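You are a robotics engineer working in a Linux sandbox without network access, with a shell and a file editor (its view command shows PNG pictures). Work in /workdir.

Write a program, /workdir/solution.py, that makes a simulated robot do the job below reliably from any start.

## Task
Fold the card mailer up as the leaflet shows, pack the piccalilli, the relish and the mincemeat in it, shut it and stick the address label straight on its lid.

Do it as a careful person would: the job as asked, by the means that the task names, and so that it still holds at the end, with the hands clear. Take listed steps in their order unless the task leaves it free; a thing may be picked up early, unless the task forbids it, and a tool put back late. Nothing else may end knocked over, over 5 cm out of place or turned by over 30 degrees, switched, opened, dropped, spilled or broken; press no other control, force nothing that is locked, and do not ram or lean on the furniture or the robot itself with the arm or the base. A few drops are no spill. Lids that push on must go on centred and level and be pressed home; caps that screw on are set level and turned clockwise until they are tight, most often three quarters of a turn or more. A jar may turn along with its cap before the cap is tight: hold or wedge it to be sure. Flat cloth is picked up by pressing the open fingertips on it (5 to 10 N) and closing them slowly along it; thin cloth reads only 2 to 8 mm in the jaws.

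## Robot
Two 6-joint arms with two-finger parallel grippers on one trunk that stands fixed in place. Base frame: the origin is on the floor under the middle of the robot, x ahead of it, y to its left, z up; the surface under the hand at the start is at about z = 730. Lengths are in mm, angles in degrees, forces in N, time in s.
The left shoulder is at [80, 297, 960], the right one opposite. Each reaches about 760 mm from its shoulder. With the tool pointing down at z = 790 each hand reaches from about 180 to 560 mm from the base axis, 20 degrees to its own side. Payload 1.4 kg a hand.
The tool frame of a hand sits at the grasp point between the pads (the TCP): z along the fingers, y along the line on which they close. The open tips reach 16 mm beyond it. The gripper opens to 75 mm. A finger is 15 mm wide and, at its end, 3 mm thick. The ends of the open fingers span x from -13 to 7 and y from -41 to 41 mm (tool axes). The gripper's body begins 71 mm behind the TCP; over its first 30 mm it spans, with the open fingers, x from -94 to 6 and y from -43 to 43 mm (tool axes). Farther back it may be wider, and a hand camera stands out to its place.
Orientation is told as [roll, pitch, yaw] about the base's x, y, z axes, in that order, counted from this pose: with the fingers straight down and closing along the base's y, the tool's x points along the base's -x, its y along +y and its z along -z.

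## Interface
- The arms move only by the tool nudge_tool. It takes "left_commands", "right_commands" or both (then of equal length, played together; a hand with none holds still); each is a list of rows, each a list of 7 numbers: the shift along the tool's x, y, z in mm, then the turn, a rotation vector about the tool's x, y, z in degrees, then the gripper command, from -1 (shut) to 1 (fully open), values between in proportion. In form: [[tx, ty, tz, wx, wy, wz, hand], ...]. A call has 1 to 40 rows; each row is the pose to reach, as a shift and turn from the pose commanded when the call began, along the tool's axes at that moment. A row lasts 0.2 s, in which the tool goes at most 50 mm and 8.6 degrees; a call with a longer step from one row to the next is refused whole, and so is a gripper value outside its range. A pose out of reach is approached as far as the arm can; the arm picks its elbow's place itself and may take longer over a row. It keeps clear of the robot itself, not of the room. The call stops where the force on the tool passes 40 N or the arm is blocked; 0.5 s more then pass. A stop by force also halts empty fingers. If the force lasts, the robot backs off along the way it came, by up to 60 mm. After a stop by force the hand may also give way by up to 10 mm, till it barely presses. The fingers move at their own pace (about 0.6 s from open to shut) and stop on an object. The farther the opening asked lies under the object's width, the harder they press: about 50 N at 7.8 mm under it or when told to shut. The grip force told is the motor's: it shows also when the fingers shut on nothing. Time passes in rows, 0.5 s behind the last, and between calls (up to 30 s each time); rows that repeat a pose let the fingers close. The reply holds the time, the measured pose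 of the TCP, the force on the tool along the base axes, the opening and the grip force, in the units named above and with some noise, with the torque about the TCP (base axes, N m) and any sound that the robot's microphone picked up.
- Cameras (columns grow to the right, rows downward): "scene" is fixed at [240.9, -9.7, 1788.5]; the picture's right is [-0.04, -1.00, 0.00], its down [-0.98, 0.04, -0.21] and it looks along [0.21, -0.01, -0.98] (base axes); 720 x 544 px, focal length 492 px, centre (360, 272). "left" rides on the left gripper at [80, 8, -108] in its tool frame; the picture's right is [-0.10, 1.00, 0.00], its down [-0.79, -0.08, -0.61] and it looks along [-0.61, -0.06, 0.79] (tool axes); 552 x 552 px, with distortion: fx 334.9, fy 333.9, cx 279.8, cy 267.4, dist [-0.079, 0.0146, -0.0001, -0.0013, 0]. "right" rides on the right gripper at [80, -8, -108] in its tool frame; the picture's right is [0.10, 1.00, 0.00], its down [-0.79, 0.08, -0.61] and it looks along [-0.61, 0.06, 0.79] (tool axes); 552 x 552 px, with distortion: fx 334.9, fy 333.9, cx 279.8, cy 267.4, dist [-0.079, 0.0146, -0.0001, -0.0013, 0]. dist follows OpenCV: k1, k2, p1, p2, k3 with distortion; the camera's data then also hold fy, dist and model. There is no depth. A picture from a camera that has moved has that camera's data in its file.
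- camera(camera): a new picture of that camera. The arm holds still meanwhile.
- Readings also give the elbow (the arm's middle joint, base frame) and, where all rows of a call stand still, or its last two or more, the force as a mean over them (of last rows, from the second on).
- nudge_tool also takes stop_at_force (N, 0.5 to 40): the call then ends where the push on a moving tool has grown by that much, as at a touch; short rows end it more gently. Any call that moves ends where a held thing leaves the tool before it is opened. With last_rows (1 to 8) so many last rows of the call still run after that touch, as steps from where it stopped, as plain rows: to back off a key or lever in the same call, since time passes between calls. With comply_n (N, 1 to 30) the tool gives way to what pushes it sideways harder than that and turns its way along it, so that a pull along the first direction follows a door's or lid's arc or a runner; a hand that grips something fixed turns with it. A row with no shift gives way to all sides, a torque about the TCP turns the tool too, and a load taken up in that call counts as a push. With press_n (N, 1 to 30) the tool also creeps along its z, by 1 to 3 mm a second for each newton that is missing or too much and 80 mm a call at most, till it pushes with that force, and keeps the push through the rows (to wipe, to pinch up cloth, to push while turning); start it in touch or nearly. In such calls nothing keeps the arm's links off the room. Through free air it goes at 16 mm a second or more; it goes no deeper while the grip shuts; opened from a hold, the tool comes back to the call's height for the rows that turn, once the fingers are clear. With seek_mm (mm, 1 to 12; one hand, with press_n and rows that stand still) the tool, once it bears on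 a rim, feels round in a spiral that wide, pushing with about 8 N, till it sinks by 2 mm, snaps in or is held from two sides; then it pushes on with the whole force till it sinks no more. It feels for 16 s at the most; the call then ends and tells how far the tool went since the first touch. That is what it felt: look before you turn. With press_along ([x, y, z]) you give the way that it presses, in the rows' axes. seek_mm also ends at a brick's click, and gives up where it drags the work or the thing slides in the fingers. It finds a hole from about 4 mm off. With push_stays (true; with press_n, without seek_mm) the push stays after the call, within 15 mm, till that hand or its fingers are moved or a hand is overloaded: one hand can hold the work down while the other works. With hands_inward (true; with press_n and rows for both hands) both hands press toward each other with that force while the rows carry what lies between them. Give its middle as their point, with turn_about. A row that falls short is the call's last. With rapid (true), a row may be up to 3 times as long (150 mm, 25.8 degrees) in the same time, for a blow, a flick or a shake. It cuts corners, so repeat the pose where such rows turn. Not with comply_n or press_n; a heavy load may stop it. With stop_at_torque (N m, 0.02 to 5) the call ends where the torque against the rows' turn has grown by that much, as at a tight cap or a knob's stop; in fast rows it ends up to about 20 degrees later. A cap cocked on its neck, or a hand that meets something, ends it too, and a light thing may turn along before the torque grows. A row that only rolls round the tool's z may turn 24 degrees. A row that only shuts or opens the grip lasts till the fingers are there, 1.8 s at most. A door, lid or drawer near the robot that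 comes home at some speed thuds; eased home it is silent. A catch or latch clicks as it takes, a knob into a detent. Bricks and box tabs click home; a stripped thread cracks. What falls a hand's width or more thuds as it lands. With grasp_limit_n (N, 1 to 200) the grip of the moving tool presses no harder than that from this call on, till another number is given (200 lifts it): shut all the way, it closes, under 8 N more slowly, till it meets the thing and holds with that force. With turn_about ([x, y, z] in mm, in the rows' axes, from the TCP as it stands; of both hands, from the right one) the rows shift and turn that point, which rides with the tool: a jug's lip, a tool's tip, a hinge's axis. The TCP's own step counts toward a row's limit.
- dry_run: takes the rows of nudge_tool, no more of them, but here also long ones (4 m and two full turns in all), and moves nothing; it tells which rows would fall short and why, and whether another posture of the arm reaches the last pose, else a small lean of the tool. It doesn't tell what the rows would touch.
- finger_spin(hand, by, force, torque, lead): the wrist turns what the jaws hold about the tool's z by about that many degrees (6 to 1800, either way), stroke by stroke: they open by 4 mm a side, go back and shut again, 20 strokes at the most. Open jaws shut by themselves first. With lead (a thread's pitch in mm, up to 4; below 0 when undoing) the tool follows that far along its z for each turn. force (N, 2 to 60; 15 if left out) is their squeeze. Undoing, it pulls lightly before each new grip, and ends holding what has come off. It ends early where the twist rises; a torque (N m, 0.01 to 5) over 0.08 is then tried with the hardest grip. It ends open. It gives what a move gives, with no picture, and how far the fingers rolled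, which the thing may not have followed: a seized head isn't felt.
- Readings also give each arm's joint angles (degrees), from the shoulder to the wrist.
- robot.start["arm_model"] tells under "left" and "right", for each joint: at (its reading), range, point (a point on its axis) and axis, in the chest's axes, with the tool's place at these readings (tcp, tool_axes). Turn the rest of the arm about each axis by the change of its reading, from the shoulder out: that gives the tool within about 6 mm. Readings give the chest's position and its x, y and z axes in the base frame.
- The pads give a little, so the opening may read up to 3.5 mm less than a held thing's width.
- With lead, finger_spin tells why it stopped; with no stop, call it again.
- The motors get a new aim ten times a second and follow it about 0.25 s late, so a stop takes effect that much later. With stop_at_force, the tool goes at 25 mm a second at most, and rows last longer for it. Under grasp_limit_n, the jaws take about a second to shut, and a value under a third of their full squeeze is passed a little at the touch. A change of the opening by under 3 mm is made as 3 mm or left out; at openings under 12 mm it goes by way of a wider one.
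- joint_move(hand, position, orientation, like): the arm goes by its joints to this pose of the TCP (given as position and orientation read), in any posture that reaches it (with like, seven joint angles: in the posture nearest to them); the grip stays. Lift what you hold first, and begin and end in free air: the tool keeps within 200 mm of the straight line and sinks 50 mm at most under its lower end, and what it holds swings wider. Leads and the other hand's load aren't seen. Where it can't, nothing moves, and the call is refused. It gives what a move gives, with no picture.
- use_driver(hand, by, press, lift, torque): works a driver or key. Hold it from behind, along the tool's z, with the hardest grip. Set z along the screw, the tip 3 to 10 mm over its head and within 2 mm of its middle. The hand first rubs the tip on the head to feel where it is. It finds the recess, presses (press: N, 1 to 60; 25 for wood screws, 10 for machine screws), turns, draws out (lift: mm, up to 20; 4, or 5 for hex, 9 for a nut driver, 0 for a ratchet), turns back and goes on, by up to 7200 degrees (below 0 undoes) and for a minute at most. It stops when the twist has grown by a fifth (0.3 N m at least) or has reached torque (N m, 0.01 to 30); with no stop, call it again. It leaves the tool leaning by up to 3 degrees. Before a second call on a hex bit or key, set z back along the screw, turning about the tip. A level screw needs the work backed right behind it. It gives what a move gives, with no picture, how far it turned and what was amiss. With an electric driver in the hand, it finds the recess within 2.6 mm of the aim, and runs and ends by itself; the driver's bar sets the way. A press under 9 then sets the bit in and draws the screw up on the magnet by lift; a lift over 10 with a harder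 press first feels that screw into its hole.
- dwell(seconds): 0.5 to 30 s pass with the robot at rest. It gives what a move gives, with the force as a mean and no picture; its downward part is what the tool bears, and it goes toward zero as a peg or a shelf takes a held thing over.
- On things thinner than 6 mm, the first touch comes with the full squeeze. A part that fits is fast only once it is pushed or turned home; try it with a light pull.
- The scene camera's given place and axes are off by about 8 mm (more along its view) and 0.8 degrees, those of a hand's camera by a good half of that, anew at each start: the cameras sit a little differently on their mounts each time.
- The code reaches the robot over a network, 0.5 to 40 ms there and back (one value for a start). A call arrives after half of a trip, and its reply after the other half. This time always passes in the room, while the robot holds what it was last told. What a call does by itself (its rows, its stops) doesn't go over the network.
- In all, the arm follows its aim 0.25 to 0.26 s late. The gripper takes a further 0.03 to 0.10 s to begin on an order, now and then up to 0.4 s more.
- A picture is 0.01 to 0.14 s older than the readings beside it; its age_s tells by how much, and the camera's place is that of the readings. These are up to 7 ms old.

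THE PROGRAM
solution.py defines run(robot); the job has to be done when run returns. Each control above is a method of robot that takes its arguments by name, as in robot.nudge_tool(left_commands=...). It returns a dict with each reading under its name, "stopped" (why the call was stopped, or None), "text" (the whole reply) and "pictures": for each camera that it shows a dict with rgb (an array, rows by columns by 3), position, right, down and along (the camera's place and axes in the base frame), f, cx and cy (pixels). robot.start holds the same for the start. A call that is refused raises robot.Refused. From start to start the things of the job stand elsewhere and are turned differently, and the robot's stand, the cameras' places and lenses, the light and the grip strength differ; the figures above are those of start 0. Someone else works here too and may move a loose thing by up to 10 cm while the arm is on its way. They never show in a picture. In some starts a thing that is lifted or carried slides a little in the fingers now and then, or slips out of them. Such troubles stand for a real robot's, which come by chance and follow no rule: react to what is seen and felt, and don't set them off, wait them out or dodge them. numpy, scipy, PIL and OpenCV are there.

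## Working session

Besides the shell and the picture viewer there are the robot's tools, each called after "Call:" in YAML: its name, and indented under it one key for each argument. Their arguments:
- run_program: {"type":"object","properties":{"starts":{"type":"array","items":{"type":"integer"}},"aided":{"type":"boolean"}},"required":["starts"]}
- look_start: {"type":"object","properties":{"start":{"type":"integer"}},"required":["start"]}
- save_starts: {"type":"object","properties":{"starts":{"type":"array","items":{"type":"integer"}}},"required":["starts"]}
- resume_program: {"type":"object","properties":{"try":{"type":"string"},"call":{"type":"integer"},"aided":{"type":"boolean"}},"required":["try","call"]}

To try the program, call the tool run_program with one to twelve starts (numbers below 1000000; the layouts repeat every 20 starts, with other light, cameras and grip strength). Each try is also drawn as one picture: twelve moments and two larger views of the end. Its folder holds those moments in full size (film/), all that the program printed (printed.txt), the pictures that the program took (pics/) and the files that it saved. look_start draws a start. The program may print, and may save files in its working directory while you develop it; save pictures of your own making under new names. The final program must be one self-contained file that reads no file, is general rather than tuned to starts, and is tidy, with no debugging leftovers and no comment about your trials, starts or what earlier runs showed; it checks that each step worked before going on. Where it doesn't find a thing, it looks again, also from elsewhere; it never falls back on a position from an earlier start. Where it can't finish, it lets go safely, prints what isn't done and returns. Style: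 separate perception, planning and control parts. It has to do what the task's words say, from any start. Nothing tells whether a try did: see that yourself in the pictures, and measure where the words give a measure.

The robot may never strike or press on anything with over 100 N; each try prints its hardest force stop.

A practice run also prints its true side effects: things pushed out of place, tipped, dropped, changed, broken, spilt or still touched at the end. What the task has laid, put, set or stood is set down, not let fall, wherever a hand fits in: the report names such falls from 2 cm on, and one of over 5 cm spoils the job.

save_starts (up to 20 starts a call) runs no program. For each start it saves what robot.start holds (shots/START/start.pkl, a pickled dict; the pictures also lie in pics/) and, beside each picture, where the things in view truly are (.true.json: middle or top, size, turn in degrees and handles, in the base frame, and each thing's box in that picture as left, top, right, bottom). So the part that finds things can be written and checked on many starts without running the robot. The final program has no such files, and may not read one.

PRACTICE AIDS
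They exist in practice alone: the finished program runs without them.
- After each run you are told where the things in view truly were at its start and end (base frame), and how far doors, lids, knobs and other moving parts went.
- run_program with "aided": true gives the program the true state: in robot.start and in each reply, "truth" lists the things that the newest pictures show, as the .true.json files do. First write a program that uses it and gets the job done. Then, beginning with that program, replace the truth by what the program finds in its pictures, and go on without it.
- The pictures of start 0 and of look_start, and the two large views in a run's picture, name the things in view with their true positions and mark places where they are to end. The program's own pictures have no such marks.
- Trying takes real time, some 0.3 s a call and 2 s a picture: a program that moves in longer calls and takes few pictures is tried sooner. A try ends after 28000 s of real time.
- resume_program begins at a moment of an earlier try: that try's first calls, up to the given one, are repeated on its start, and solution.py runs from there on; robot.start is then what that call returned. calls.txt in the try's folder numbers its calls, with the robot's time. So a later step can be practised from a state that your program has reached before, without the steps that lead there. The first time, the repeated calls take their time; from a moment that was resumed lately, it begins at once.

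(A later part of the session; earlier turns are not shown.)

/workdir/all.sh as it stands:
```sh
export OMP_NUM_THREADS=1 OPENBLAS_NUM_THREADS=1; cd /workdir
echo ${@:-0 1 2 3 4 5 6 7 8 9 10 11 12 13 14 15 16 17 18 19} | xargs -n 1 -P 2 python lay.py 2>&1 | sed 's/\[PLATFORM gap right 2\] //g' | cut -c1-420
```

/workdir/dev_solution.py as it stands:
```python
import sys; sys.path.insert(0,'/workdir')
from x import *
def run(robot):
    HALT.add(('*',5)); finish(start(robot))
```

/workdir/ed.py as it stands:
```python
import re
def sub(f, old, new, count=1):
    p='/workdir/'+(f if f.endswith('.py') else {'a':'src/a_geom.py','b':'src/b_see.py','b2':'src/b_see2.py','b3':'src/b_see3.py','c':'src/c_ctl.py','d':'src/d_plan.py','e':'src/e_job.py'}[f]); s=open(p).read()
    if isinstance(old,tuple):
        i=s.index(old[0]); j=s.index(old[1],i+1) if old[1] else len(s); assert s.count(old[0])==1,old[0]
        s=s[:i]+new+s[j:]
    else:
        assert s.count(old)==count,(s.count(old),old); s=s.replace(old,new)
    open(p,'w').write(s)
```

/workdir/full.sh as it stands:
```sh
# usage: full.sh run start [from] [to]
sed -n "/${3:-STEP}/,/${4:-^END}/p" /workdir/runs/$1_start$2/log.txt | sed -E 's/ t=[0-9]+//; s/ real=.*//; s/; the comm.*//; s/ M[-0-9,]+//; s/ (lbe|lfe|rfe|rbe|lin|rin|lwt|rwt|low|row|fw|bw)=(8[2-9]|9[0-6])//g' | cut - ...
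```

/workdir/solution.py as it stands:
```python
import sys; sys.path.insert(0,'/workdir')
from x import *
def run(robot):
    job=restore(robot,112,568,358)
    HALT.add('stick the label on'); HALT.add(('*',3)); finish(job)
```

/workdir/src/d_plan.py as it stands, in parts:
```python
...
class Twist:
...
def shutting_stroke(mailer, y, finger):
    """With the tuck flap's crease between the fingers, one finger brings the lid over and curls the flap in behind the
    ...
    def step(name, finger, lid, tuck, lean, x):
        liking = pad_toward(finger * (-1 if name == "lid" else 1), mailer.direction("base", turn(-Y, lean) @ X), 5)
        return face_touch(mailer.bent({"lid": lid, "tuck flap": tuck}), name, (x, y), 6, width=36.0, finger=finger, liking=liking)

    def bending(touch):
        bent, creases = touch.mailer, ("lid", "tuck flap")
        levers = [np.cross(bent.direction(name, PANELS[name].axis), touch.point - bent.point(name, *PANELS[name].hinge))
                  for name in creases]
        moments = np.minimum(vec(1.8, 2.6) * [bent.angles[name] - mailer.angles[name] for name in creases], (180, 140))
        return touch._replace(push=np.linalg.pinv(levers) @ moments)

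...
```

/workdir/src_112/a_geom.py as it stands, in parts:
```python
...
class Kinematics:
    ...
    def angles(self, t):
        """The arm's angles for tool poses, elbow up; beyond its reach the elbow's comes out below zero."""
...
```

Call:
resume_program:
  try: "112_start358"
  call: 568
  aided: true

```text
start 358: the program ran to its end; ended at 1557 s after 154 calls; force stops 0; side effects: none; picture: runs/114_start358/film.png
truly, at the start (base frame, mm): card mailer middle [342.0, -103.0, 740.0], turned -91.0 degrees; piccalilli middle [247.0, 82.0, 758.0], turned -139.0 degrees; card mailer inside top [346.0, -103.0, 742.0], turned -91.0 degrees; relish middle [355.0, 170.0, 758.0], turned 42.0 degrees; mincemeat middle [577.0, 227.0, 758.0], turned 164.0 degrees; address label middle [454.0, -439.0, 814.0], turned -91.0 degrees; card mailer right outer wall middle [341.0, -220.0, 740.0], turned to 0.0 degrees (shut 90.0, open 0.0); card mailer right back ear middle [417.0, -213.0, 740.0], turned to 0.0 degrees (shut 90.0, open 0.0); card mailer right wall top middle [340.0, -250.0, 740.0], turned to -0.0 degrees (shut 90.0, open 0.0); card mailer right front ear middle [264.0, -212.0, 740.0], turned to -0.0 degrees (shut 90.0, open 0.0); card mailer back wall middle [420.0, -104.0, 740.0], turned to -0.0 degrees (shut 90.0, open 0.0); parcel project board middle [409.0, -104.0, 734.0], turned -91.0 degrees; card mailer front wall middle [264.0, -102.0, 740.0], turned to 0.0 degrees (shut 90.0, open 0.0); card mailer right inner wall middle [340.0, -279.0, 740.0], turned to -0.0 degrees (shut 90.0, open 0.0); card mailer right lid wing middle [496.0, -203.0, 740.0], turned to 0.0 degrees (shut 90.0, open 0.0); card mailer lid middle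 [496.0, -105.0, 740.0], turned to -0.0 degrees (shut 90.0, open 0.0)
truly, at the end (base frame, mm): address label middle [454.0, -439.0, 814.0], turned -91.0 degrees; card mailer right wall top middle [383.0, -50.0, 793.0], turned to 91.1 degrees (shut 90.0, open 0.0); card mailer left wall top middle [387.0, 126.0, 793.0], turned to 91.1 degrees (shut 90.0, open 0.0); card mailer right lid wing middle [384.0, -40.0, 772.0], turned to 94.0 degrees (shut 90.0, open 0.0); card mailer left lid wing middle [387.0, 116.0, 772.0], turned to 92.7 degrees (shut 90.0, open 0.0); card mailer right outer wall middle [383.0, -53.0, 767.0], turned to 89.5 degrees (shut 90.0, open 0.0); card mailer left outer wall middle [387.0, 129.0, 767.0], turned to 89.5 degrees (shut 90.0, open 0.0); card mailer right inner wall middle [383.0, -46.0, 768.0], turned to 88.1 degrees (shut 90.0, open 0.0); card mailer left inner wall middle [386.0, 122.0, 768.0], turned to 88.1 degrees (shut 90.0, open 0.0); card mailer lid middle [385.0, 38.0, 791.0], turned to 91.3 degrees (shut 90.0, open 0.0); card mailer front wall middle [333.0, 39.0, 767.0], turned to 89.2 degrees (shut 90.0, open 0.0); card mailer tuck flap middle [336.0, 39.0, 766.0], turned to 88.2 degrees (shut 90.0, open 0.0); parcel project board middle [409.0, -104.0, 734.0], turned -91.0 degrees; card mailer back wall middle [436.0, 37.0, 767.0], turned to 91.3 degrees (shut 90.0, open 0.0); label feeder middle [506.0, -440.0, 776.0], turned -91.0 degrees
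truly, parts that move: card mailer right outer wall turns from 90 (shut) to 0 (open) degrees: 0 at the start, 0 to 89.5 on the way, 89.5 at the end; card mailer right back ear turns from 90 (shut) to 0 (open) degrees: 0 at the start, 0 to 89.4 on the way, 89.4 at the end; card mailer right wall top turns from 90 (shut) to 0 (open) degrees: -0 at the start, -0 to 91.2 on the way, 91.1 at the end; card mailer right front ear turns from 90 (shut) to 0 (open) degrees: -0 at the start, -0 to 89.4 on the way, 89.4 at the end; card mailer back wall turns from 90 (shut) to 0 (open) degrees: -0 at the start, -0 to 91.3 on the way, 91.3 at the end; card mailer front wall turns from 90 (shut) to 0 (open) degrees: 0 at the start, 0 to 90.5 on the way, 89.2 at the end; card mailer right inner wall turns from 90 (shut) to 0 (open) degrees: -0 at the start, -0 to 88.1 on the way, 88.1 at the end; card mailer right lid wing turns from 90 (shut) to 0 (open) degrees: 0 at the start, 0 to 158 on the way, 94 at the end
```

```bash
cd /workdir && sh full.sh 114 358 "STEP fold"
```

```text
STEP fold the left wing #589
   plan r 4 |90/0/0 |-72/68/-103 -68/77/-97
  took r -51,-21,22 m 0,3,3 F 0,0,-1 w2
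  carry r -47,-14,22 m 4,10,3 F 0,-1,-2 w2 y-89
  carry r -48,-14,23 m 4,10,4 F 0,-1,-17 w2
 SEE #598 y-89 t0 | err -1,-1,0 row~60 rwt~0 rin~0
   s l 72,118,102 m 0,0,-4 F 0,0,1 w36 lid=-28
   s l 71,85,108 m -1,-7,2 F 0,0,1 w36 
   s l 70,74,108 m -2,-2,2 F 0,0,0 w36 llw=108
   s l 72,63,101 m 0,5,-5 F 0,0,0 w36 llw=129 lid=-29
   s l 72,40,104 m 0,0,-2 F 1,0,1 w36 llw=139 lid=-31
   call 605 nudge_tool stopped in row 4 (left hand): the held thing left the tool
  set l 76,40,106 m 1,0,2 F 0,0,1 w18 y-90 llw=160 lid=-30 tf=48
   call 612 nudge_tool stopped in row 4 (left hand): the arm was blocked (arm near the other arm)
   call 616 nudge_tool left hand out of reach, approached as far as the arm can: row 1 (row 1: the arm would m
  off l 76,123,121 m 3,0,2 F -1,1,0 w75 llw=93 lid=-29
 SEE #626 y-90 t0 llw=93 lid=-29 rlw=88 tf=63 | err 0,0,0 rin~90
STEP fold the right wing #626
   plan l 2 |-90/0/0 |70/73/100 68/77/97
  took l -51,22,19 m 1,-2,0 F 0,0,0 w2
  carry l -51,17,18 m 0,-7,-1 F 0,1,-1 w2 y-91
  carry l -51,16,20 m 0,-8,1 F 0,1,-16 w2
 SEE #635 y-91 t0 | err -1,1,0 
   s r 70,-116,98 m -3,2,-8 F 0,-1,1 w36 rlw=88
   s r 72,-84,112 m -1,8,6 F 0,-1,0 w36 rlw=89 tf=63
   s r 73,-74,109 m 0,2,4 F 1,0,0 w36 rlw=110
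   s r 73,-64,99 m 0,-6,-6 F 1,0,1 w36 lid=-31 rlw=131
   s r 71,-41,103 m -2,-1,-2 F 1,0,1 w36 rlw=141
  set r 75,-40,106 m -2,0,2 F 0,-2,1 w20 t1 lid=-32 rlw=158 tf=49
  off r 82,-123,132 m 8,-1,2 F -2,0,0 w75 t0 lid=-29 rlw=94
 SEE #654 y-90 t0 llw=93 lid=-29 rlw=94 tf=63 | err 1,0,0 
STEP shut the lid #654
   plan l 29 |91/22/-116 |91/40/85 86/32/109
  hold l 22,89,55 m 2,-2,2 F 0,0,-17 w0 y-90 tf=63
   s r 87,-16,163 m -4,4,4 F 0,-1,0 w36 tf=64
   s r 52,-17,160 m 4,-2,-6 F -1,0,1 w36 lid=-14 tf=82
   s r 16,-17,162 m -5,0,0 F 0,0,1 w36 lid=-22 tf=80
   s r -1,-20,144 m 1,-3,-4 F 0,0,0 w36 lid=-16 tf=94
   s r -11,-21,135 m 6,-1,2 F 0,0,-1 w36 lid=-10 tf=100
   s r -19,-21,123 m 6,0,4 F -1,0,-2 w36 lid=-4 tf=112
   s r -36,-17,100 m -8,4,-5 F 1,-1,-1 w36 lid=-16 tf=79
   s r -25,-21,97 m 6,-4,1 F 1,0,0 w36 
   s r -30,-20,86 m 4,1,0 F 0,0,0 w36 
   s r -34,-18,82 m 3,1,5 F 1,0,-1 w36 
   s r -38,-18,68 m 2,0,1 F 1,0,-1 w36 
   s r -41,-19,59 m 2,0,2 F 0,0,0 w36 
   down r -14,-24,67 m -4,-4,-8 F -6,0,-4 w35
   down r -12,-25,60 m 0,-5,-9 F -6,0,-2 w35
   down r -12,-27,53 m 1,-7,-10 F -5,0,-1 w35
   down r -13,-27,45 m 8,-7,-11 F -4,0,-1 w35 
  set r -12,-28,42 m 9,-8,-14 F -4,0,-9 w35 
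 SEE #688 y-91 t0 llw=93 lid=-20 rlw=94 tf=78 | err 1,1,0 rlw~89
STEP shut the lid #688
   plan l 21 |91/22/-154 |90/30/82 84/41/103
  hold l 22,89,56 m 2,-1,3 F 0,0,-17 w0 y-91 lid=-20 tf=78
   s r 78,-24,153 m 2,-1,-1 F 0,0,-2 w36 lid=-21 tf=83
   s r 54,-24,156 m 1,0,-1 F -1,0,-1 w36 lid=-7
   s r 25,-24,152 m -3,0,-2 F 0,0,-1 w36 lid=8
   s r 5,-22,145 m -3,2,-1 F 0,0,0 w36 lid=18
   s r -8,-20,139 m 3,2,5 F 0,0,-2 w36 lid=19 tf=88
   s r -26,-22,113 m -5,-1,-6 F 1,0,-2 w36 lid=31 tf=106
   s r -23,-23,106 m 5,-1,1 F 1,0,-1 w36 lid=29 tf=116
   s r -27,-22,99 m 4,0,4 F 1,0,-2 w36 lid=34 tf=117
   s r -28,-23,94 m 6,0,8 F 1,0,-4 w36 lid=37 tf=120
   s r -34,-23,80 m 3,-1,3 F 1,0,-5 w36 lid=47 tf=121
   s r -38,-23,70 m 2,0,4 F 1,0,-6 w36 lid=55 tf=119
   s r -44,-23,55 m -2,0,-2 F 2,0,-6 w36 lid=69 tf=114
   down r -13,-23,65 m -3,-3,-10 F -3,1,-7 w36 lid=81 tf=102
   down r -13,-24,57 m -1,-4,-12 F -4,1,-4 w36 lid=88 tf=90
   down r -13,-24,53 m 0,-4,-10 F -3,0,-4 w35 lid=92 tf=88
   down r -13,-24,55 m 8,-4,-3 F -2,2,-6 w36 lid=91
  set r -12,-24,56 m 9,-5,-2 F -2,2,-15 w36 
 SEE #722 y-91 t0 llw=93 lid=91 rlw=94 tf=88 | err 0,1,0 lid~84 tf~101 rlw~89
STEP stick the label on #722
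HALT
END #722
```

```bash
cd /workdir && cat > t2.py <<'EOF'
from ed import sub
sub('d','''        excess = max(rest - 52, 0)
        nearer = 0.7 * excess * np.interp(lid, (16, 33), (1, 0))
        return bending(step("tuck flap", finger, lid, max(tuck, rest + 0.2 * excess), lean, x - nearer))
''','''        nearer = limp * np.interp(lid, (16, 33), (18, 0))
        return bending(step("tuck flap", finger, lid, max(tuck, rest + 5 * limp), lean, x - nearer))
''')
sub('d','def shutting_stroke(mailer, y, finger):','def shutting_stroke(mailer, y, finger, limp):')
sub('d','''the hand's lean, and where the finger bears."""''','''the hand's lean, and where the finger bears: at first nearer to the crease, if that is limp."""''')
sub('e','shutting_stroke(mailer, -20, 1)','shutting_stroke(mailer, -20, 1, mailer.angles["tuck flap"] > 58 or self.tries["shut the lid"] > 1)')
sub('e','''        stroke = self.stroke(arm, *shutting_stroke(mailer, -20, 1, mailer.angles["tuck flap"] > 58 or self.tries["shut the lid"] > 1), turning=22)''',
'''        limp = mailer.angles["tuck flap"] > 60 or self.tries["shut the lid"] > 1
        stroke = self.stroke(arm, *shutting_stroke(mailer, -20, 1, limp), turning=22)''')
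EOF
python t2.py; cp dev_solution.py solution.py; sh all.sh 1 2 3 4; for d in runs/112_*; do echo ${d##*start} $(grep -E "NOTE (label|skew)" $d/log.txt | sed 's/NOTE//') $(grep "^STEP" $d/log.txt | sed -E 's/STEP //; s/ #.*//' | sort | uniq -c | awk '$1>1' | tr -s ' ' | tr '\n' ';'); done
```

```text
L 1 mpa:0 mra:0 pb:0 rfe:rl:40 ffw:20 db:0 fbw:51 lbw:2 fre:41 fle:46 rbw:21 frw:33 llb:13 flw:24 pp:4 pr:0 pm:2 flw:6 frw:12 ftf:10 sl:28 slo:[NOTE label [ -2.9 -17.   53.    0.    0.    0. ]] sim 1046 calls 461 cpu 35
L 2 mra:0 rfe:rl:34 ffw:16 db:0 fbw:49 lbw:2 fre:37 fle:39 rbw:18 frw:34 llb:13 flw:22 pp:4 pr:0 pm:5 1 pm:2 flw:8 frw:11 ftf:8 sl:28 slo:[NOTE label [ -3. -17.  53.   0.   0.   0.]] sim 1027 calls 457 cpu 35
L 3 mpa:0 rfe:rl:35 ffw:16 fbw:47 lbw:2 fre:42 fle:40 rbw:18 frw:33 llb:13 flw:22 [ARMS left -12 231] [ARMS left -12 232] [ARMS left -12 233] pp:4 pr:0 pm:6 1 pm:2 flw:7 frw:14 ftf:13 sl:28 slo:[NOTE label [ -3. -17.  53.   0.   0.   0.]] sim 985 calls 443 cpu 34
L 4 mpa:0 mra:0 pb:0 rfe:rl:28 ffw:17 db:0 fbw:50 lbw:2 fre:40 fle:38 rbw:20 frw:36 llb:13 flw:24 pp:4 pr:0 pm:2 flw:10 frw:11 ftf:7 sl:28 slo:[NOTE label [ -3. -17.  53.   0.   0.   0.]] sim 1027 calls 460 cpu 34
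345 skew -0.20405780936508103 skew 2.4895086740261636 label [ 2.4 -22.9 53. 0. -0.2 2.5]
346 skew 1.5384486819026313 label [ -2. -19.3 53. -0. -0. 1.5]
347 2 open the lid again; 2 pack the piccalilli; 5 shut the lid;
350 skew 0.7003852969532347 label [ 4.4 -20.1 53. -0. -0.4 0.3] 2 move the piccalilli aside; 2 move the relish aside; 2 pack the mincemeat;
351 skew 3.3904441791655975 skew -0.006366976759108189 label [ 0.9 -18.7 53.2 0. -1.1 0.5] 2 pack the mincemeat;
352 skew -0.08719419886509262 skew 2.784831262620814 label [ -1.1 -18.7 54.2 -0. -0.7 -1.6] 2 pack the mincemeat;
354 skew 1.1935542771880094 label [ 3.2 -20. 53. -0. -0.2 -0.4] 2 fold the left ears; 2 pack the mincemeat; 2 pack the relish;
355 skew -1.0248514637501112 skew 0.8237762642749853 label [ 2.9 -17.4 55.5 -0. -1.5 -0.7]
356 skew 2.6784883971191125 skew 1.772767846221402 label [ 1.6 -17.5 53. -0. -0. 0.8]
357 skew 14.793069984224024 skew 1.5054748739138912 label [ -4.6 -14.1 53. -0. -0. 4. ] 2 pack the mincemeat;
358 5 shut the lid;
359 skew 1.3998596300263382 label [ 2.1 -20.4 53.1 0. -0. -0.8] 2 fold the left ears; 2 pack the mincemeat;
```

Call:
run_program:
  starts: [360,361,362,363,364,367,368,369,373,378]
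  aided: true

```text
start 360: the program ran to its end; ended at 1361 s after 626 calls; force stops 0; side effects: none; picture: runs/115_start360/film.png
truly, at the start (base frame, mm): card mailer middle [388.0, 18.0, 740.0], turned -90.0 degrees; piccalilli middle [343.0, 281.0, 758.0], turned -60.0 degrees; card mailer inside top [392.0, 18.0, 742.0], turned -90.0 degrees; relish middle [478.0, 359.0, 758.0], turned -90.0 degrees; mincemeat middle [662.0, 334.0, 755.0], turned 23.0 degrees; address label middle [506.0, -316.0, 814.0], turned -90.0 degrees; card mailer right front ear middle [312.0, -92.0, 740.0], turned to -0.0 degrees (shut 90.0, open 0.0); card mailer right outer wall middle [389.0, -99.0, 740.0], turned to 0.0 degrees (shut 90.0, open 0.0); card mailer right wall top middle [389.0, -129.0, 740.0], turned to -0.0 degrees (shut 90.0, open 0.0); card mailer front wall middle [311.0, 18.0, 740.0], turned to 0.0 degrees (shut 90.0, open 0.0); card mailer right inner wall middle [389.0, -158.0, 740.0], turned to -0.0 degrees (shut 90.0, open 0.0); card mailer right back ear middle [466.0, -91.0, 740.0], turned to 0.0 degrees (shut 90.0, open 0.0); parcel project board middle [455.0, 19.0, 734.0], turned -90.0 degrees; card mailer back wall middle [466.0, 19.0, 740.0], turned to -0.0 degrees (shut 90.0, open 0.0); card mailer left front ear middle [311.0, 127.0, 740.0], turned to -0.0 degrees (shut 90.0, open 0.0); card mailer left outer wall middle [388.0, 136.0, 740.0], turned to 0.0 degrees (shut 90.0, open 0.0)
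truly, at the end (base frame, mm): card mailer middle [384.0, 40.0, 740.0], turned -92.0 degrees; address label middle [385.0, 16.0, 793.0], turned -92.0 degrees; label feeder middle [560.0, -316.0, 776.0], turned -88.0 degrees; card mailer left wall top middle [387.0, 127.0, 793.0], turned to 91.2 degrees (shut 90.0, open 0.0); card mailer left outer wall middle [387.0, 131.0, 767.0], turned to 89.5 degrees (shut 90.0, open 0.0); card mailer left lid wing middle [387.0, 118.0, 772.0], turned to 93.2 degrees (shut 90.0, open 0.0)
truly, parts that move: card mailer right front ear turns from 90 (shut) to 0 (open) degrees: -0 at the start, -1.7 to 161.1 on the way, 89.4 at the end; card mailer right outer wall turns from 90 (shut) to 0 (open) degrees: 0 at the start, 0 to 90.5 on the way, 89.6 at the end; card mailer right wall top turns from 90 (shut) to 0 (open) degrees: -0 at the start, -0 to 98.9 on the way, 80.2 at the end; card mailer front wall turns from 90 (shut) to 0 (open) degrees: 0 at the start, 0 to 135.2 on the way, 89.3 at the end; card mailer right inner wall turns from 90 (shut) to 0 (open) degrees: -0 at the start, -0 to 110.3 on the way, 98.9 at the end; card mailer right back ear turns from 90 (shut) to 0 (open) degrees: 0 at the start, -38.7 to 156 on the way, 89.5 at the end; card mailer back wall turns from 90 (shut) to 0 (open) degrees: -0 at the start, -0 to 151.8 on the way, 91.2 at the end; card mailer left front ear turns from 90 (shut) to 0 (open) degrees: -0 at the start, -1.7 to 166.8 on the way, 89.7 at the end

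start 361: the program ran to its end; ended at 1480 s after 687 calls; force stops 0; side effects: none; picture: runs/115_start361/film.png
truly, at the start (base frame, mm): card mailer middle [290.0, -125.0, 740.0], turned -90.0 degrees; piccalilli middle [212.0, 118.0, 758.0], turned -69.0 degrees; card mailer inside top [294.0, -125.0, 742.0], turned -90.0 degrees; relish middle [216.0, 194.0, 758.0], turned 151.0 degrees; mincemeat middle [531.0, 205.0, 758.0], turned 2.0 degrees; address label middle [408.0, -460.0, 814.0], turned -90.0 degrees; card mailer left inner wall middle [289.0, 51.0, 740.0], turned to -0.0 degrees (shut 90.0, open 0.0); card mailer right outer wall middle [291.0, -243.0, 740.0], turned to 0.0 degrees (shut 90.0, open 0.0); card mailer right back ear middle [367.0, -235.0, 740.0], turned to 0.0 degrees (shut 90.0, open 0.0); card mailer left wall top middle [290.0, 22.0, 740.0], turned to -0.0 degrees (shut 90.0, open 0.0); card mailer right wall top middle [291.0, -273.0, 740.0], turned to -0.0 degrees (shut 90.0, open 0.0); card mailer left outer wall middle [290.0, -8.0, 740.0], turned to 0.0 degrees (shut 90.0, open 0.0); card mailer right inner wall middle [291.0, -302.0, 740.0], turned to -0.0 degrees (shut 90.0, open 0.0); card mailer left front ear middle [213.0, -16.0, 740.0], turned to -0.0 degrees (shut 90.0, open 0.0); card mailer back wall middle [368.0, -125.0, 740.0], turned to -0.0 degrees (shut 90.0, open 0.0); card mailer right front ear middle [214.0, -235.0, 740.0], turned to -0.0 degrees (shut 90.0, open 0.0)
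truly, at the end (base frame, mm): address label middle [383.0, 19.0, 793.0], turned -92.0 degrees; label feeder middle [460.0, -460.0, 776.0], turned -89.0 degrees; card mailer left wall top middle [385.0, 128.0, 793.0], turned to 91.1 degrees (shut 90.0, open 0.0); card mailer left outer wall middle [385.0, 131.0, 767.0], turned to 89.5 degrees (shut 90.0, open 0.0); card mailer left lid wing middle [385.0, 119.0, 772.0], turned to 92.5 degrees (shut 90.0, open 0.0); parcel project board middle [357.0, -125.0, 734.0], turned -90.0 degrees
truly, parts that move: card mailer left inner wall turns from 90 (shut) to 0 (open) degrees: -0 at the start, -0 to 109.4 on the way, 88.2 at the end; card mailer right outer wall turns from 90 (shut) to 0 (open) degrees: 0 at the start, 0 to 90.5 on the way, 89.5 at the end; card mailer right back ear turns from 90 (shut) to 0 (open) degrees: 0 at the start, -35.6 to 157.1 on the way, 89.4 at the end; card mailer left wall top turns from 90 (shut) to 0 (open) degrees: -0 at the start, -0.4 to 99.3 on the way, 91.1 at the end; card mailer right wall top turns from 90 (shut) to 0 (open) degrees: -0 at the start, -0 to 99.1 on the way, 85.8 at the end; card mailer left outer wall turns from 90 (shut) to 0 (open) degrees: 0 at the start, -1.4 to 90.5 on the way, 89.5 at the end; card mailer right inner wall turns from 90 (shut) to 0 (open) degrees: -0 at the start, -0 to 109 on the way, 93.4 at the end; card mailer left front ear turns from 90 (shut) to 0 (open) degrees: -0 at the start, -4 to 158.6 on the way, 89.4 at the end

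start 362: the program ran to its end; ended at 1397 s after 643 calls; force stops 0; side effects: none; picture: runs/115_start362/film.png
truly, at the start (base frame, mm): card mailer middle [347.0, -30.0, 740.0], turned -90.0 degrees; piccalilli middle [341.0, 287.0, 758.0], turned 177.0 degrees; card mailer inside top [351.0, -30.0, 742.0], turned -90.0 degrees; relish middle [282.0, 208.0, 758.0], turned -91.0 degrees; mincemeat middle [600.0, 274.0, 758.0], turned -96.0 degrees; address label middle [461.0, -365.0, 814.0], turned -90.0 degrees; card mailer right outer wall middle [346.0, -147.0, 740.0], turned to 0.0 degrees (shut 90.0, open 0.0); card mailer right front ear middle [270.0, -139.0, 740.0], turned to -0.0 degrees (shut 90.0, open 0.0); card mailer front wall middle [269.0, -29.0, 740.0], turned to 0.0 degrees (shut 90.0, open 0.0); card mailer right wall top middle [346.0, -177.0, 740.0], turned to -0.0 degrees (shut 90.0, open 0.0); card mailer right back ear middle [423.0, -140.0, 740.0], turned to 0.0 degrees (shut 90.0, open 0.0); card mailer back wall middle [425.0, -30.0, 740.0], turned to -0.0 degrees (shut 90.0, open 0.0); parcel project board middle [414.0, -30.0, 734.0], turned -90.0 degrees; card mailer right inner wall middle [346.0, -206.0, 740.0], turned to -0.0 degrees (shut 90.0, open 0.0); card mailer left front ear middle [271.0, 81.0, 740.0], turned to -0.0 degrees (shut 90.0, open 0.0); card mailer left outer wall middle [347.0, 88.0, 740.0], turned to 0.0 degrees (shut 90.0, open 0.0)
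truly, at the end (base frame, mm): address label middle [386.0, 17.0, 793.0], turned -91.0 degrees; label feeder middle [513.0, -366.0, 776.0], turned -90.0 degrees; card mailer left wall top middle [386.0, 128.0, 793.0], turned to 91.2 degrees (shut 90.0, open 0.0); card mailer left outer wall middle [386.0, 131.0, 767.0], turned to 89.5 degrees (shut 90.0, open 0.0); card mailer left inner wall middle [386.0, 124.0, 768.0], turned to 88.0 degrees (shut 90.0, open 0.0); card mailer left lid wing middle [387.0, 119.0, 772.0], turned to 92.5 degrees (shut 90.0, open 0.0)
truly, parts that move: card mailer right outer wall turns from 90 (shut) to 0 (open) degrees: 0 at the start, 0 to 90.5 on the way, 89.5 at the end; card mailer right front ear turns from 90 (shut) to 0 (open) degrees: -0 at the start, -1.6 to 153.4 on the way, 89.4 at the end; card mailer front wall turns from 90 (shut) to 0 (open) degrees: 0 at the start, 0 to 135.1 on the way, 89.3 at the end; card mailer right wall top turns from 90 (shut) to 0 (open) degrees: -0 at the start, -0 to 98.4 on the way, 87.5 at the end; card mailer right back ear turns from 90 (shut) to 0 (open) degrees: 0 at the start, -31.3 to 158.3 on the way, 89.4 at the end; card mailer back wall turns from 90 (shut) to 0 (open) degrees: -0 at the start, -0 to 149.8 on the way, 91.2 at the end; card mailer right inner wall turns from 90 (shut) to 0 (open) degrees: -0 at the start, -0 to 108 on the way, 91.7 at the end; card mailer left front ear turns from 90 (shut) to 0 (open) degrees: -0 at the start, -1.6 to 160.3 on the way, 89.4 at the end

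start 363: the program ran to its end; ended at 1342 s after 625 calls; force stops 0; side effects: none; picture: runs/115_start363/film.png
truly, at the start (base frame, mm): card mailer middle [349.0, -8.0, 740.0], turned -91.0 degrees; piccalilli middle [260.0, 202.0, 758.0], turned 142.0 degrees; card mailer inside top [353.0, -8.0, 742.0], turned -91.0 degrees; relish middle [445.0, 331.0, 758.0], turned -91.0 degrees; mincemeat middle [607.0, 319.0, 758.0], turned 10.0 degrees; address label middle [460.0, -344.0, 814.0], turned -91.0 degrees; card mailer left inner wall middle [351.0, 169.0, 740.0], turned to -0.0 degrees (shut 90.0, open 0.0); card mailer left wall top middle [351.0, 140.0, 740.0], turned to -0.0 degrees (shut 90.0, open 0.0); card mailer right front ear middle [270.0, -116.0, 740.0], turned to -0.0 degrees (shut 90.0, open 0.0); card mailer front wall middle [271.0, -6.0, 740.0], turned to 0.0 degrees (shut 90.0, open 0.0); card mailer left outer wall middle [350.0, 110.0, 740.0], turned to 0.0 degrees (shut 90.0, open 0.0); card mailer left front ear middle [274.0, 103.0, 740.0], turned to -0.0 degrees (shut 90.0, open 0.0); card mailer right outer wall middle [347.0, -125.0, 740.0], turned to 0.0 degrees (shut 90.0, open 0.0); card mailer right wall top middle [346.0, -155.0, 740.0], turned to -0.0 degrees (shut 90.0, open 0.0); card mailer left back ear middle [427.0, 101.0, 740.0], turned to 0.0 degrees (shut 90.0, open 0.0); card mailer right inner wall middle [346.0, -184.0, 740.0], turned to -0.0 degrees (shut 90.0, open 0.0)
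truly, at the end (base frame, mm): address label middle [383.0, 25.0, 793.0], turned -91.0 degrees; label feeder middle [512.0, -345.0, 776.0], turned -91.0 degrees; card mailer left wall top middle [383.0, 129.0, 793.0], turned to 90.9 degrees (shut 90.0, open 0.0); card mailer left outer wall middle [383.0, 133.0, 767.0], turned to 89.5 degrees (shut 90.0, open 0.0); card mailer left lid wing middle [383.0, 120.0, 772.0], turned to 93.0 degrees (shut 90.0, open 0.0)
truly, parts that move: card mailer left inner wall turns from 90 (shut) to 0 (open) degrees: -0 at the start, -0 to 109.3 on the way, 88.3 at the end; card mailer left wall top turns from 90 (shut) to 0 (open) degrees: -0 at the start, -0.2 to 99.1 on the way, 90.9 at the end; card mailer right front ear turns from 90 (shut) to 0 (open) degrees: -0 at the start, -4.7 to 166.3 on the way, 89.4 at the end; card mailer front wall turns from 90 (shut) to 0 (open) degrees: 0 at the start, 0 to 136.9 on the way, 89.3 at the end; card mailer left outer wall turns from 90 (shut) to 0 (open) degrees: 0 at the start, -2.6 to 90.6 on the way, 89.5 at the end; card mailer left front ear turns from 90 (shut) to 0 (open) degrees: -0 at the start, -4.7 to 161.8 on the way, 89.4 at the end; card mailer right outer wall turns from 90 (shut) to 0 (open) degrees: 0 at the start, 0 to 90.6 on the way, 89.5 at the end; card mailer right wall top turns from 90 (shut) to 0 (open) degrees: -0 at the start, -0 to 99.1 on the way, 90 at the end

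start 364: the program ran to its end; ended at 1721 s after 832 calls; force stops 0; side effects: none; picture: runs/115_start364/film.png
truly, at the start (base frame, mm): card mailer middle [308.0, -75.0, 740.0], turned -90.0 degrees; piccalilli middle [305.0, 192.0, 758.0], turned 137.0 degrees; card mailer inside top [312.0, -75.0, 742.0], turned -90.0 degrees; relish middle [237.0, 204.0, 758.0], turned -174.0 degrees; mincemeat middle [543.0, 289.0, 758.0], turned -180.0 degrees; address label middle [424.0, -410.0, 814.0], turned -90.0 degrees; card mailer left inner wall middle [309.0, 101.0, 740.0], turned to -0.0 degrees (shut 90.0, open 0.0); card mailer right back ear middle [385.0, -185.0, 740.0], turned to 0.0 degrees (shut 90.0, open 0.0); card mailer left wall top middle [309.0, 72.0, 740.0], turned to -0.0 degrees (shut 90.0, open 0.0); card mailer right outer wall middle [308.0, -193.0, 740.0], turned to 0.0 degrees (shut 90.0, open 0.0); card mailer right wall top middle [308.0, -223.0, 740.0], turned to -0.0 degrees (shut 90.0, open 0.0); card mailer left outer wall middle [308.0, 42.0, 740.0], turned to 0.0 degrees (shut 90.0, open 0.0); card mailer back wall middle [386.0, -75.0, 740.0], turned to -0.0 degrees (shut 90.0, open 0.0); card mailer right inner wall middle [308.0, -252.0, 740.0], turned to -0.0 degrees (shut 90.0, open 0.0); parcel project board middle [375.0, -75.0, 734.0], turned -90.0 degrees; card mailer right lid wing middle [463.0, -174.0, 740.0], turned to 0.0 degrees (shut 90.0, open 0.0)
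truly, at the end (base frame, mm): card mailer middle [395.0, 50.0, 740.0], turned -90.0 degrees; piccalilli middle [411.0, 39.0, 761.0], turned -158.0 degrees; card mailer inside top [399.0, 50.0, 742.0], turned -90.0 degrees; relish middle [391.0, 2.0, 761.0], turned 156.0 degrees; mincemeat middle [391.0, 85.0, 761.0], turned 90.0 degrees; address label middle [424.0, -411.0, 814.0], turned -90.0 degrees; card mailer right lid wing middle [448.0, -28.0, 848.0], turned to 96.8 degrees (shut 90.0, open 0.0); card mailer left lid wing middle [448.0, 128.0, 848.0], turned to 94.1 degrees (shut 90.0, open 0.0); card mailer right wall top middle [395.0, -38.0, 794.0], turned to 83.7 degrees (shut 90.0, open 0.0); card mailer left wall top middle [395.0, 137.0, 794.0], turned to 86.8 degrees (shut 90.0, open 0.0); card mailer right outer wall middle [395.0, -41.0, 767.0], turned to 89.5 degrees (shut 90.0, open 0.0); card mailer right inner wall middle [395.0, -34.0, 769.0], turned to 95.4 degrees (shut 90.0, open 0.0); card mailer left outer wall middle [395.0, 141.0, 767.0], turned to 89.5 degrees (shut 90.0, open 0.0); card mailer left inner wall middle [395.0, 134.0, 768.0], turned to 92.5 degrees (shut 90.0, open 0.0); card mailer lid middle [465.0, 50.0, 840.0], turned to -21.5 degrees (shut 90.0, open 0.0); card mailer right back ear middle [425.0, -38.0, 766.0], turned to 89.4 degrees (shut 90.0, open 0.0)
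truly, parts that move: card mailer left inner wall turns from 90 (shut) to 0 (open) degrees: -0 at the start, -0 to 107.9 on the way, 92.5 at the end; card mailer right back ear turns from 90 (shut) to 0 (open) degrees: 0 at the start, -58.3 to 155.6 on the way, 89.4 at the end; card mailer left wall top turns from 90 (shut) to 0 (open) degrees: -0 at the start, -0.3 to 99.1 on the way, 86.8 at the end; card mailer right outer wall turns from 90 (shut) to 0 (open) degrees: 0 at the start, 0 to 90.5 on the way, 89.5 at the end; card mailer right wall top turns from 90 (shut) to 0 (open) degrees: -0 at the start, -0 to 99.5 on the way, 83.7 at the end; card mailer left outer wall turns from 90 (shut) to 0 (open) degrees: 0 at the start, -3.8 to 90.5 on the way, 89.5 at the end; card mailer back wall turns from 90 (shut) to 0 (open) degrees: -0 at the start, -0.1 to 157.9 on the way, 89.8 at the end; card mailer right inner wall turns from 90 (shut) to 0 (open) degrees: -0 at the start, -0 to 110.9 on the way, 95.4 at the end
Could not fold the front wall: there is no room for both hands at the mailer.
Could not fold the back wall: there is no room for both hands at the mailer.
Could not open the lid again: the right hand has no room at [ 532. -111.  845.].

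start 367: the program ran to its end; ended at 1389 s after 632 calls; force stops 0; side effects: none; picture: runs/115_start367/film.png
truly, at the start (base frame, mm): card mailer middle [357.0, 18.0, 740.0], turned -90.0 degrees; piccalilli middle [330.0, 373.0, 758.0], turned 3.0 degrees; card mailer inside top [361.0, 18.0, 742.0], turned -90.0 degrees; relish middle [448.0, 358.0, 758.0], turned -90.0 degrees; mincemeat middle [534.0, 308.0, 758.0], turned -75.0 degrees; address label middle [474.0, -317.0, 814.0], turned -90.0 degrees; card mailer front wall middle [280.0, 17.0, 740.0], turned to 0.0 degrees (shut 90.0, open 0.0); card mailer right front ear middle [281.0, -92.0, 740.0], turned to -0.0 degrees (shut 90.0, open 0.0); card mailer left inner wall middle [357.0, 194.0, 740.0], turned to -0.0 degrees (shut 90.0, open 0.0); card mailer right outer wall middle [358.0, -100.0, 740.0], turned to 0.0 degrees (shut 90.0, open 0.0); card mailer left wall top middle [357.0, 165.0, 740.0], turned to -0.0 degrees (shut 90.0, open 0.0); card mailer right wall top middle [358.0, -130.0, 740.0], turned to -0.0 degrees (shut 90.0, open 0.0); card mailer left front ear middle [280.0, 127.0, 740.0], turned to -0.0 degrees (shut 90.0, open 0.0); card mailer right inner wall middle [358.0, -159.0, 740.0], turned to -0.0 degrees (shut 90.0, open 0.0); card mailer left outer wall middle [357.0, 135.0, 740.0], turned to 0.0 degrees (shut 90.0, open 0.0); parcel project board middle [424.0, 18.0, 734.0], turned -90.0 degrees
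truly, at the end (base frame, mm): address label middle [384.0, 21.0, 793.0], turned -91.0 degrees; label feeder middle [527.0, -317.0, 776.0], turned -90.0 degrees; card mailer left wall top middle [385.0, 130.0, 793.0], turned to 90.6 degrees (shut 90.0, open 0.0); card mailer left outer wall middle [385.0, 133.0, 767.0], turned to 89.5 degrees (shut 90.0, open 0.0); card mailer left lid wing middle [385.0, 120.0, 772.0], turned to 93.3 degrees (shut 90.0, open 0.0)
truly, parts that move: card mailer front wall turns from 90 (shut) to 0 (open) degrees: 0 at the start, 0 to 136.6 on the way, 89.3 at the end; card mailer right front ear turns from 90 (shut) to 0 (open) degrees: -0 at the start, -4.1 to 157.9 on the way, 89.4 at the end; card mailer left inner wall turns from 90 (shut) to 0 (open) degrees: -0 at the start, -0 to 108.9 on the way, 88.6 at the end; card mailer right outer wall turns from 90 (shut) to 0 (open) degrees: 0 at the start, 0 to 90.5 on the way, 89.5 at the end; card mailer left wall top turns from 90 (shut) to 0 (open) degrees: -0 at the start, -0.3 to 99.3 on the way, 90.6 at the end; card mailer right wall top turns from 90 (shut) to 0 (open) degrees: -0 at the start, -0 to 99 on the way, 87.5 at the end; card mailer left front ear turns from 90 (shut) to 0 (open) degrees: -0 at the start, -4.1 to 158.9 on the way, 89.4 at the end; card mailer right inner wall turns from 90 (shut) to 0 (open) degrees: -0 at the start, -0 to 107.8 on the way, 91.7 at the end
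Could not pack the piccalilli: the piccalilli is no longer where it was.

start 368: the program ran to its end; ended at 1456 s after 666 calls; force stops 0; side effects: none; picture: runs/115_start368/film.png
truly, at the start (base frame, mm): card mailer middle [341.0, -46.0, 740.0], turned -90.0 degrees; piccalilli middle [284.0, 245.0, 758.0], turned -86.0 degrees; card mailer inside top [345.0, -46.0, 742.0], turned -90.0 degrees; relish middle [307.0, 318.0, 758.0], turned 2.0 degrees; mincemeat middle [589.0, 244.0, 758.0], turned 176.0 degrees; address label middle [455.0, -382.0, 814.0], turned -90.0 degrees; card mailer left inner wall middle [343.0, 131.0, 740.0], turned to -0.0 degrees (shut 90.0, open 0.0); card mailer right outer wall middle [340.0, -163.0, 740.0], turned to 0.0 degrees (shut 90.0, open 0.0); card mailer right front ear middle [264.0, -155.0, 740.0], turned to -0.0 degrees (shut 90.0, open 0.0); card mailer left wall top middle [343.0, 102.0, 740.0], turned to -0.0 degrees (shut 90.0, open 0.0); card mailer front wall middle [264.0, -45.0, 740.0], turned to 0.0 degrees (shut 90.0, open 0.0); card mailer left outer wall middle [342.0, 72.0, 740.0], turned to 0.0 degrees (shut 90.0, open 0.0); card mailer right wall top middle [340.0, -193.0, 740.0], turned to -0.0 degrees (shut 90.0, open 0.0); card mailer left front ear middle [266.0, 65.0, 740.0], turned to -0.0 degrees (shut 90.0, open 0.0); card mailer right back ear middle [417.0, -156.0, 740.0], turned to 0.0 degrees (shut 90.0, open 0.0); card mailer back wall middle [420.0, -46.0, 740.0], turned to -0.0 degrees (shut 90.0, open 0.0)
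truly, at the end (base frame, mm): address label middle [382.0, 20.0, 793.0], turned -92.0 degrees; label feeder middle [507.0, -383.0, 776.0], turned -90.0 degrees; card mailer left wall top middle [383.0, 130.0, 793.0], turned to 90.9 degrees (shut 90.0, open 0.0); card mailer left outer wall middle [383.0, 134.0, 767.0], turned to 89.5 degrees (shut 90.0, open 0.0); card mailer left lid wing middle [383.0, 121.0, 772.0], turned to 92.1 degrees (shut 90.0, open 0.0)
truly, parts that move: card mailer left inner wall turns from 90 (shut) to 0 (open) degrees: -0 at the start, -0 to 108.2 on the way, 88.4 at the end; card mailer right outer wall turns from 90 (shut) to 0 (open) degrees: 0 at the start, 0 to 90.6 on the way, 89.5 at the end; card mailer right front ear turns from 90 (shut) to 0 (open) degrees: -0 at the start, -6.7 to 160 on the way, 89.4 at the end; card mailer left wall top turns from 90 (shut) to 0 (open) degrees: -0 at the start, -0.2 to 99 on the way, 90.9 at the end; card mailer front wall turns from 90 (shut) to 0 (open) degrees: 0 at the start, 0 to 137.9 on the way, 89.3 at the end; card mailer left outer wall turns from 90 (shut) to 0 (open) degrees: 0 at the start, -1.9 to 90.6 on the way, 89.5 at the end; card mailer right wall top turns from 90 (shut) to 0 (open) degrees: -0 at the start, -0 to 98.4 on the way, 81.1 at the end; card mailer left front ear turns from 90 (shut) to 0 (open) degrees: -0 at the start, -6.7 to 159.9 on the way, 89.6 at the end
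Could not pack the relish: the right hand is held up on its way.

start 369: the program ran to its end; ended at 1361 s after 622 calls; force stops 0; side effects: none; picture: runs/115_start369/film.png
truly, at the start (base frame, mm): card mailer middle [339.0, -49.0, 740.0], turned -90.0 degrees; piccalilli middle [281.0, 294.0, 758.0], turned -174.0 degrees; card mailer inside top [343.0, -49.0, 742.0], turned -90.0 degrees; relish middle [242.0, 190.0, 758.0], turned -71.0 degrees; mincemeat middle [562.0, 323.0, 758.0], turned -87.0 degrees; card mailer front wall middle [261.0, -49.0, 740.0], turned to 0.0 degrees (shut 90.0, open 0.0); card mailer right outer wall middle [339.0, -166.0, 740.0], turned to 0.0 degrees (shut 90.0, open 0.0); card mailer right front ear middle [263.0, -159.0, 740.0], turned to -0.0 degrees (shut 90.0, open 0.0); card mailer back wall middle [417.0, -48.0, 740.0], turned to -0.0 degrees (shut 90.0, open 0.0); parcel project board middle [406.0, -48.0, 734.0], turned -90.0 degrees; card mailer right wall top middle [339.0, -196.0, 740.0], turned to -0.0 degrees (shut 90.0, open 0.0); card mailer right back ear middle [416.0, -158.0, 740.0], turned to 0.0 degrees (shut 90.0, open 0.0); card mailer left outer wall middle [338.0, 69.0, 740.0], turned to 0.0 degrees (shut 90.0, open 0.0); card mailer right inner wall middle [339.0, -225.0, 740.0], turned to -0.0 degrees (shut 90.0, open 0.0); card mailer left front ear middle [262.0, 61.0, 740.0], turned to -0.0 degrees (shut 90.0, open 0.0); card mailer left back ear middle [415.0, 61.0, 740.0], turned to 0.0 degrees (shut 90.0, open 0.0)
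truly, at the end (base frame, mm): address label middle [383.0, 20.0, 793.0], turned -93.0 degrees; label feeder middle [508.0, -383.0, 776.0], turned -89.0 degrees; card mailer left wall top middle [384.0, 128.0, 793.0], turned to 90.9 degrees (shut 90.0, open 0.0); card mailer left outer wall middle [384.0, 132.0, 767.0], turned to 89.5 degrees (shut 90.0, open 0.0); card mailer left lid wing middle [385.0, 119.0, 772.0], turned to 93.6 degrees (shut 90.0, open 0.0)
truly, parts that move: card mailer front wall turns from 90 (shut) to 0 (open) degrees: 0 at the start, 0 to 138 on the way, 89.3 at the end; card mailer right outer wall turns from 90 (shut) to 0 (open) degrees: 0 at the start, 0 to 90.6 on the way, 89.5 at the end; card mailer right front ear turns from 90 (shut) to 0 (open) degrees: -0 at the start, -7 to 159 on the way, 89.4 at the end; card mailer back wall turns from 90 (shut) to 0 (open) degrees: -0 at the start, -0.1 to 150.9 on the way, 91.2 at the end; card mailer right wall top turns from 90 (shut) to 0 (open) degrees: -0 at the start, -0 to 98 on the way, 81.4 at the end; card mailer right back ear turns from 90 (shut) to 0 (open) degrees: 0 at the start, -35.8 to 166.5 on the way, 89.5 at the end; card mailer left outer wall turns from 90 (shut) to 0 (open) degrees: 0 at the start, -0.8 to 90.5 on the way, 89.5 at the end; card mailer right inner wall turns from 90 (shut) to 0 (open) degrees: -0 at the start, -0 to 109.6 on the way, 97.8 at the end

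start 373: the program ran to its end; ended at 1374 s after 630 calls; force stops 0; side effects: none; picture: runs/115_start373/film.png
truly, at the start (base frame, mm): card mailer middle [344.0, -69.0, 740.0], turned -91.0 degrees; piccalilli middle [273.0, 247.0, 758.0], turned 4.0 degrees; card mailer inside top [348.0, -69.0, 742.0], turned -91.0 degrees; relish middle [334.0, 321.0, 758.0], turned -52.0 degrees; mincemeat middle [577.0, 270.0, 758.0], turned 14.0 degrees; address label middle [455.0, -406.0, 814.0], turned -91.0 degrees; card mailer front wall middle [266.0, -68.0, 740.0], turned to 0.0 degrees (shut 90.0, open 0.0); card mailer right outer wall middle [342.0, -187.0, 740.0], turned to 0.0 degrees (shut 90.0, open 0.0); card mailer right front ear middle [266.0, -178.0, 740.0], turned to -0.0 degrees (shut 90.0, open 0.0); card mailer right wall top middle [342.0, -217.0, 740.0], turned to -0.0 degrees (shut 90.0, open 0.0); card mailer back wall middle [422.0, -71.0, 740.0], turned to -0.0 degrees (shut 90.0, open 0.0); card mailer right back ear middle [419.0, -180.0, 740.0], turned to 0.0 degrees (shut 90.0, open 0.0); parcel project board middle [411.0, -70.0, 734.0], turned -91.0 degrees; card mailer right inner wall middle [341.0, -246.0, 740.0], turned to -0.0 degrees (shut 90.0, open 0.0); card mailer left inner wall middle [347.0, 107.0, 740.0], turned to -0.0 degrees (shut 90.0, open 0.0); card mailer left front ear middle [269.0, 42.0, 740.0], turned to -0.0 degrees (shut 90.0, open 0.0)
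truly, at the end (base frame, mm): address label middle [383.0, 14.0, 793.0], turned -93.0 degrees; label feeder middle [507.0, -407.0, 776.0], turned -91.0 degrees; card mailer left wall top middle [384.0, 127.0, 794.0], turned to 86.2 degrees (shut 90.0, open 0.0); card mailer left outer wall middle [384.0, 130.0, 767.0], turned to 89.5 degrees (shut 90.0, open 0.0); card mailer left inner wall middle [384.0, 123.0, 768.0], turned to 93.1 degrees (shut 90.0, open 0.0); card mailer left lid wing middle [384.0, 117.0, 772.0], turned to 93.9 degrees (shut 90.0, open 0.0)
truly, parts that move: card mailer front wall turns from 90 (shut) to 0 (open) degrees: 0 at the start, 0 to 136.1 on the way, 89.3 at the end; card mailer right outer wall turns from 90 (shut) to 0 (open) degrees: 0 at the start, 0 to 90.5 on the way, 89.5 at the end; card mailer right front ear turns from 90 (shut) to 0 (open) degrees: -0 at the start, -3.3 to 157.5 on the way, 89.4 at the end; card mailer right wall top turns from 90 (shut) to 0 (open) degrees: -0 at the start, -0 to 97.2 on the way, 83 at the end; card mailer back wall turns from 90 (shut) to 0 (open) degrees: -0 at the start, -0 to 150 on the way, 91.2 at the end; card mailer right back ear turns from 90 (shut) to 0 (open) degrees: 0 at the start, -32.2 to 159.8 on the way, 89.4 at the end; card mailer right inner wall turns from 90 (shut) to 0 (open) degrees: -0 at the start, -0 to 108.7 on the way, 96.2 at the end; card mailer left inner wall turns from 90 (shut) to 0 (open) degrees: -0 at the start, -0 to 109.4 on the way, 93.1 at the end

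start 378: the program ran to its end; ended at 1414 s after 645 calls; force stops 0; side effects: none; picture: runs/115_start378/film.png
truly, at the start (base frame, mm): card mailer middle [342.0, -103.0, 740.0], turned -91.0 degrees; piccalilli middle [247.0, 82.0, 758.0], turned -139.0 degrees; card mailer inside top [346.0, -103.0, 742.0], turned -91.0 degrees; relish middle [355.0, 170.0, 758.0], turned 42.0 degrees; mincemeat middle [577.0, 227.0, 758.0], turned 164.0 degrees; address label middle [454.0, -439.0, 814.0], turned -91.0 degrees; card mailer left inner wall middle [344.0, 74.0, 740.0], turned to -0.0 degrees (shut 90.0, open 0.0); card mailer left wall top middle [344.0, 45.0, 740.0], turned to -0.0 degrees (shut 90.0, open 0.0); card mailer left outer wall middle [343.0, 15.0, 740.0], turned to 0.0 degrees (shut 90.0, open 0.0); card mailer left front ear middle [266.0, 8.0, 740.0], turned to -0.0 degrees (shut 90.0, open 0.0); card mailer front wall middle [264.0, -102.0, 740.0], turned to 0.0 degrees (shut 90.0, open 0.0); card mailer left back ear middle [420.0, 6.0, 740.0], turned to 0.0 degrees (shut 90.0, open 0.0); card mailer right front ear middle [264.0, -212.0, 740.0], turned to -0.0 degrees (shut 90.0, open 0.0); card mailer right outer wall middle [341.0, -220.0, 740.0], turned to 0.0 degrees (shut 90.0, open 0.0); card mailer right wall top middle [340.0, -250.0, 740.0], turned to -0.0 degrees (shut 90.0, open 0.0); card mailer back wall middle [420.0, -104.0, 740.0], turned to -0.0 degrees (shut 90.0, open 0.0)
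truly, at the end (base frame, mm): address label middle [385.0, 25.0, 793.0], turned -91.0 degrees; label feeder middle [506.0, -440.0, 776.0], turned -90.0 degrees; card mailer left wall top middle [385.0, 128.0, 793.0], turned to 91.0 degrees (shut 90.0, open 0.0); card mailer left outer wall middle [385.0, 131.0, 767.0], turned to 89.5 degrees (shut 90.0, open 0.0); card mailer left lid wing middle [385.0, 119.0, 772.0], turned to 92.0 degrees (shut 90.0, open 0.0)
truly, parts that move: card mailer left inner wall turns from 90 (shut) to 0 (open) degrees: -0 at the start, -0 to 108.4 on the way, 88.2 at the end; card mailer left wall top turns from 90 (shut) to 0 (open) degrees: -0 at the start, -0.3 to 99.1 on the way, 91 at the end; card mailer left outer wall turns from 90 (shut) to 0 (open) degrees: 0 at the start, -1.8 to 90.6 on the way, 89.5 at the end; card mailer left front ear turns from 90 (shut) to 0 (open) degrees: -0 at the start, -11.6 to 162.1 on the way, 89.4 at the end; card mailer front wall turns from 90 (shut) to 0 (open) degrees: 0 at the start, 0 to 140.2 on the way, 89.3 at the end; card mailer left back ear turns from 90 (shut) to 0 (open) degrees: 0 at the start, -38.7 to 162.1 on the way, 89.4 at the end; card mailer right front ear turns from 90 (shut) to 0 (open) degrees: -0 at the start, -11.6 to 153.3 on the way, 89.4 at the end; card mailer right outer wall turns from 90 (shut) to 0 (open) degrees: 0 at the start, 0 to 90.5 on the way, 89.5 at the end
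```

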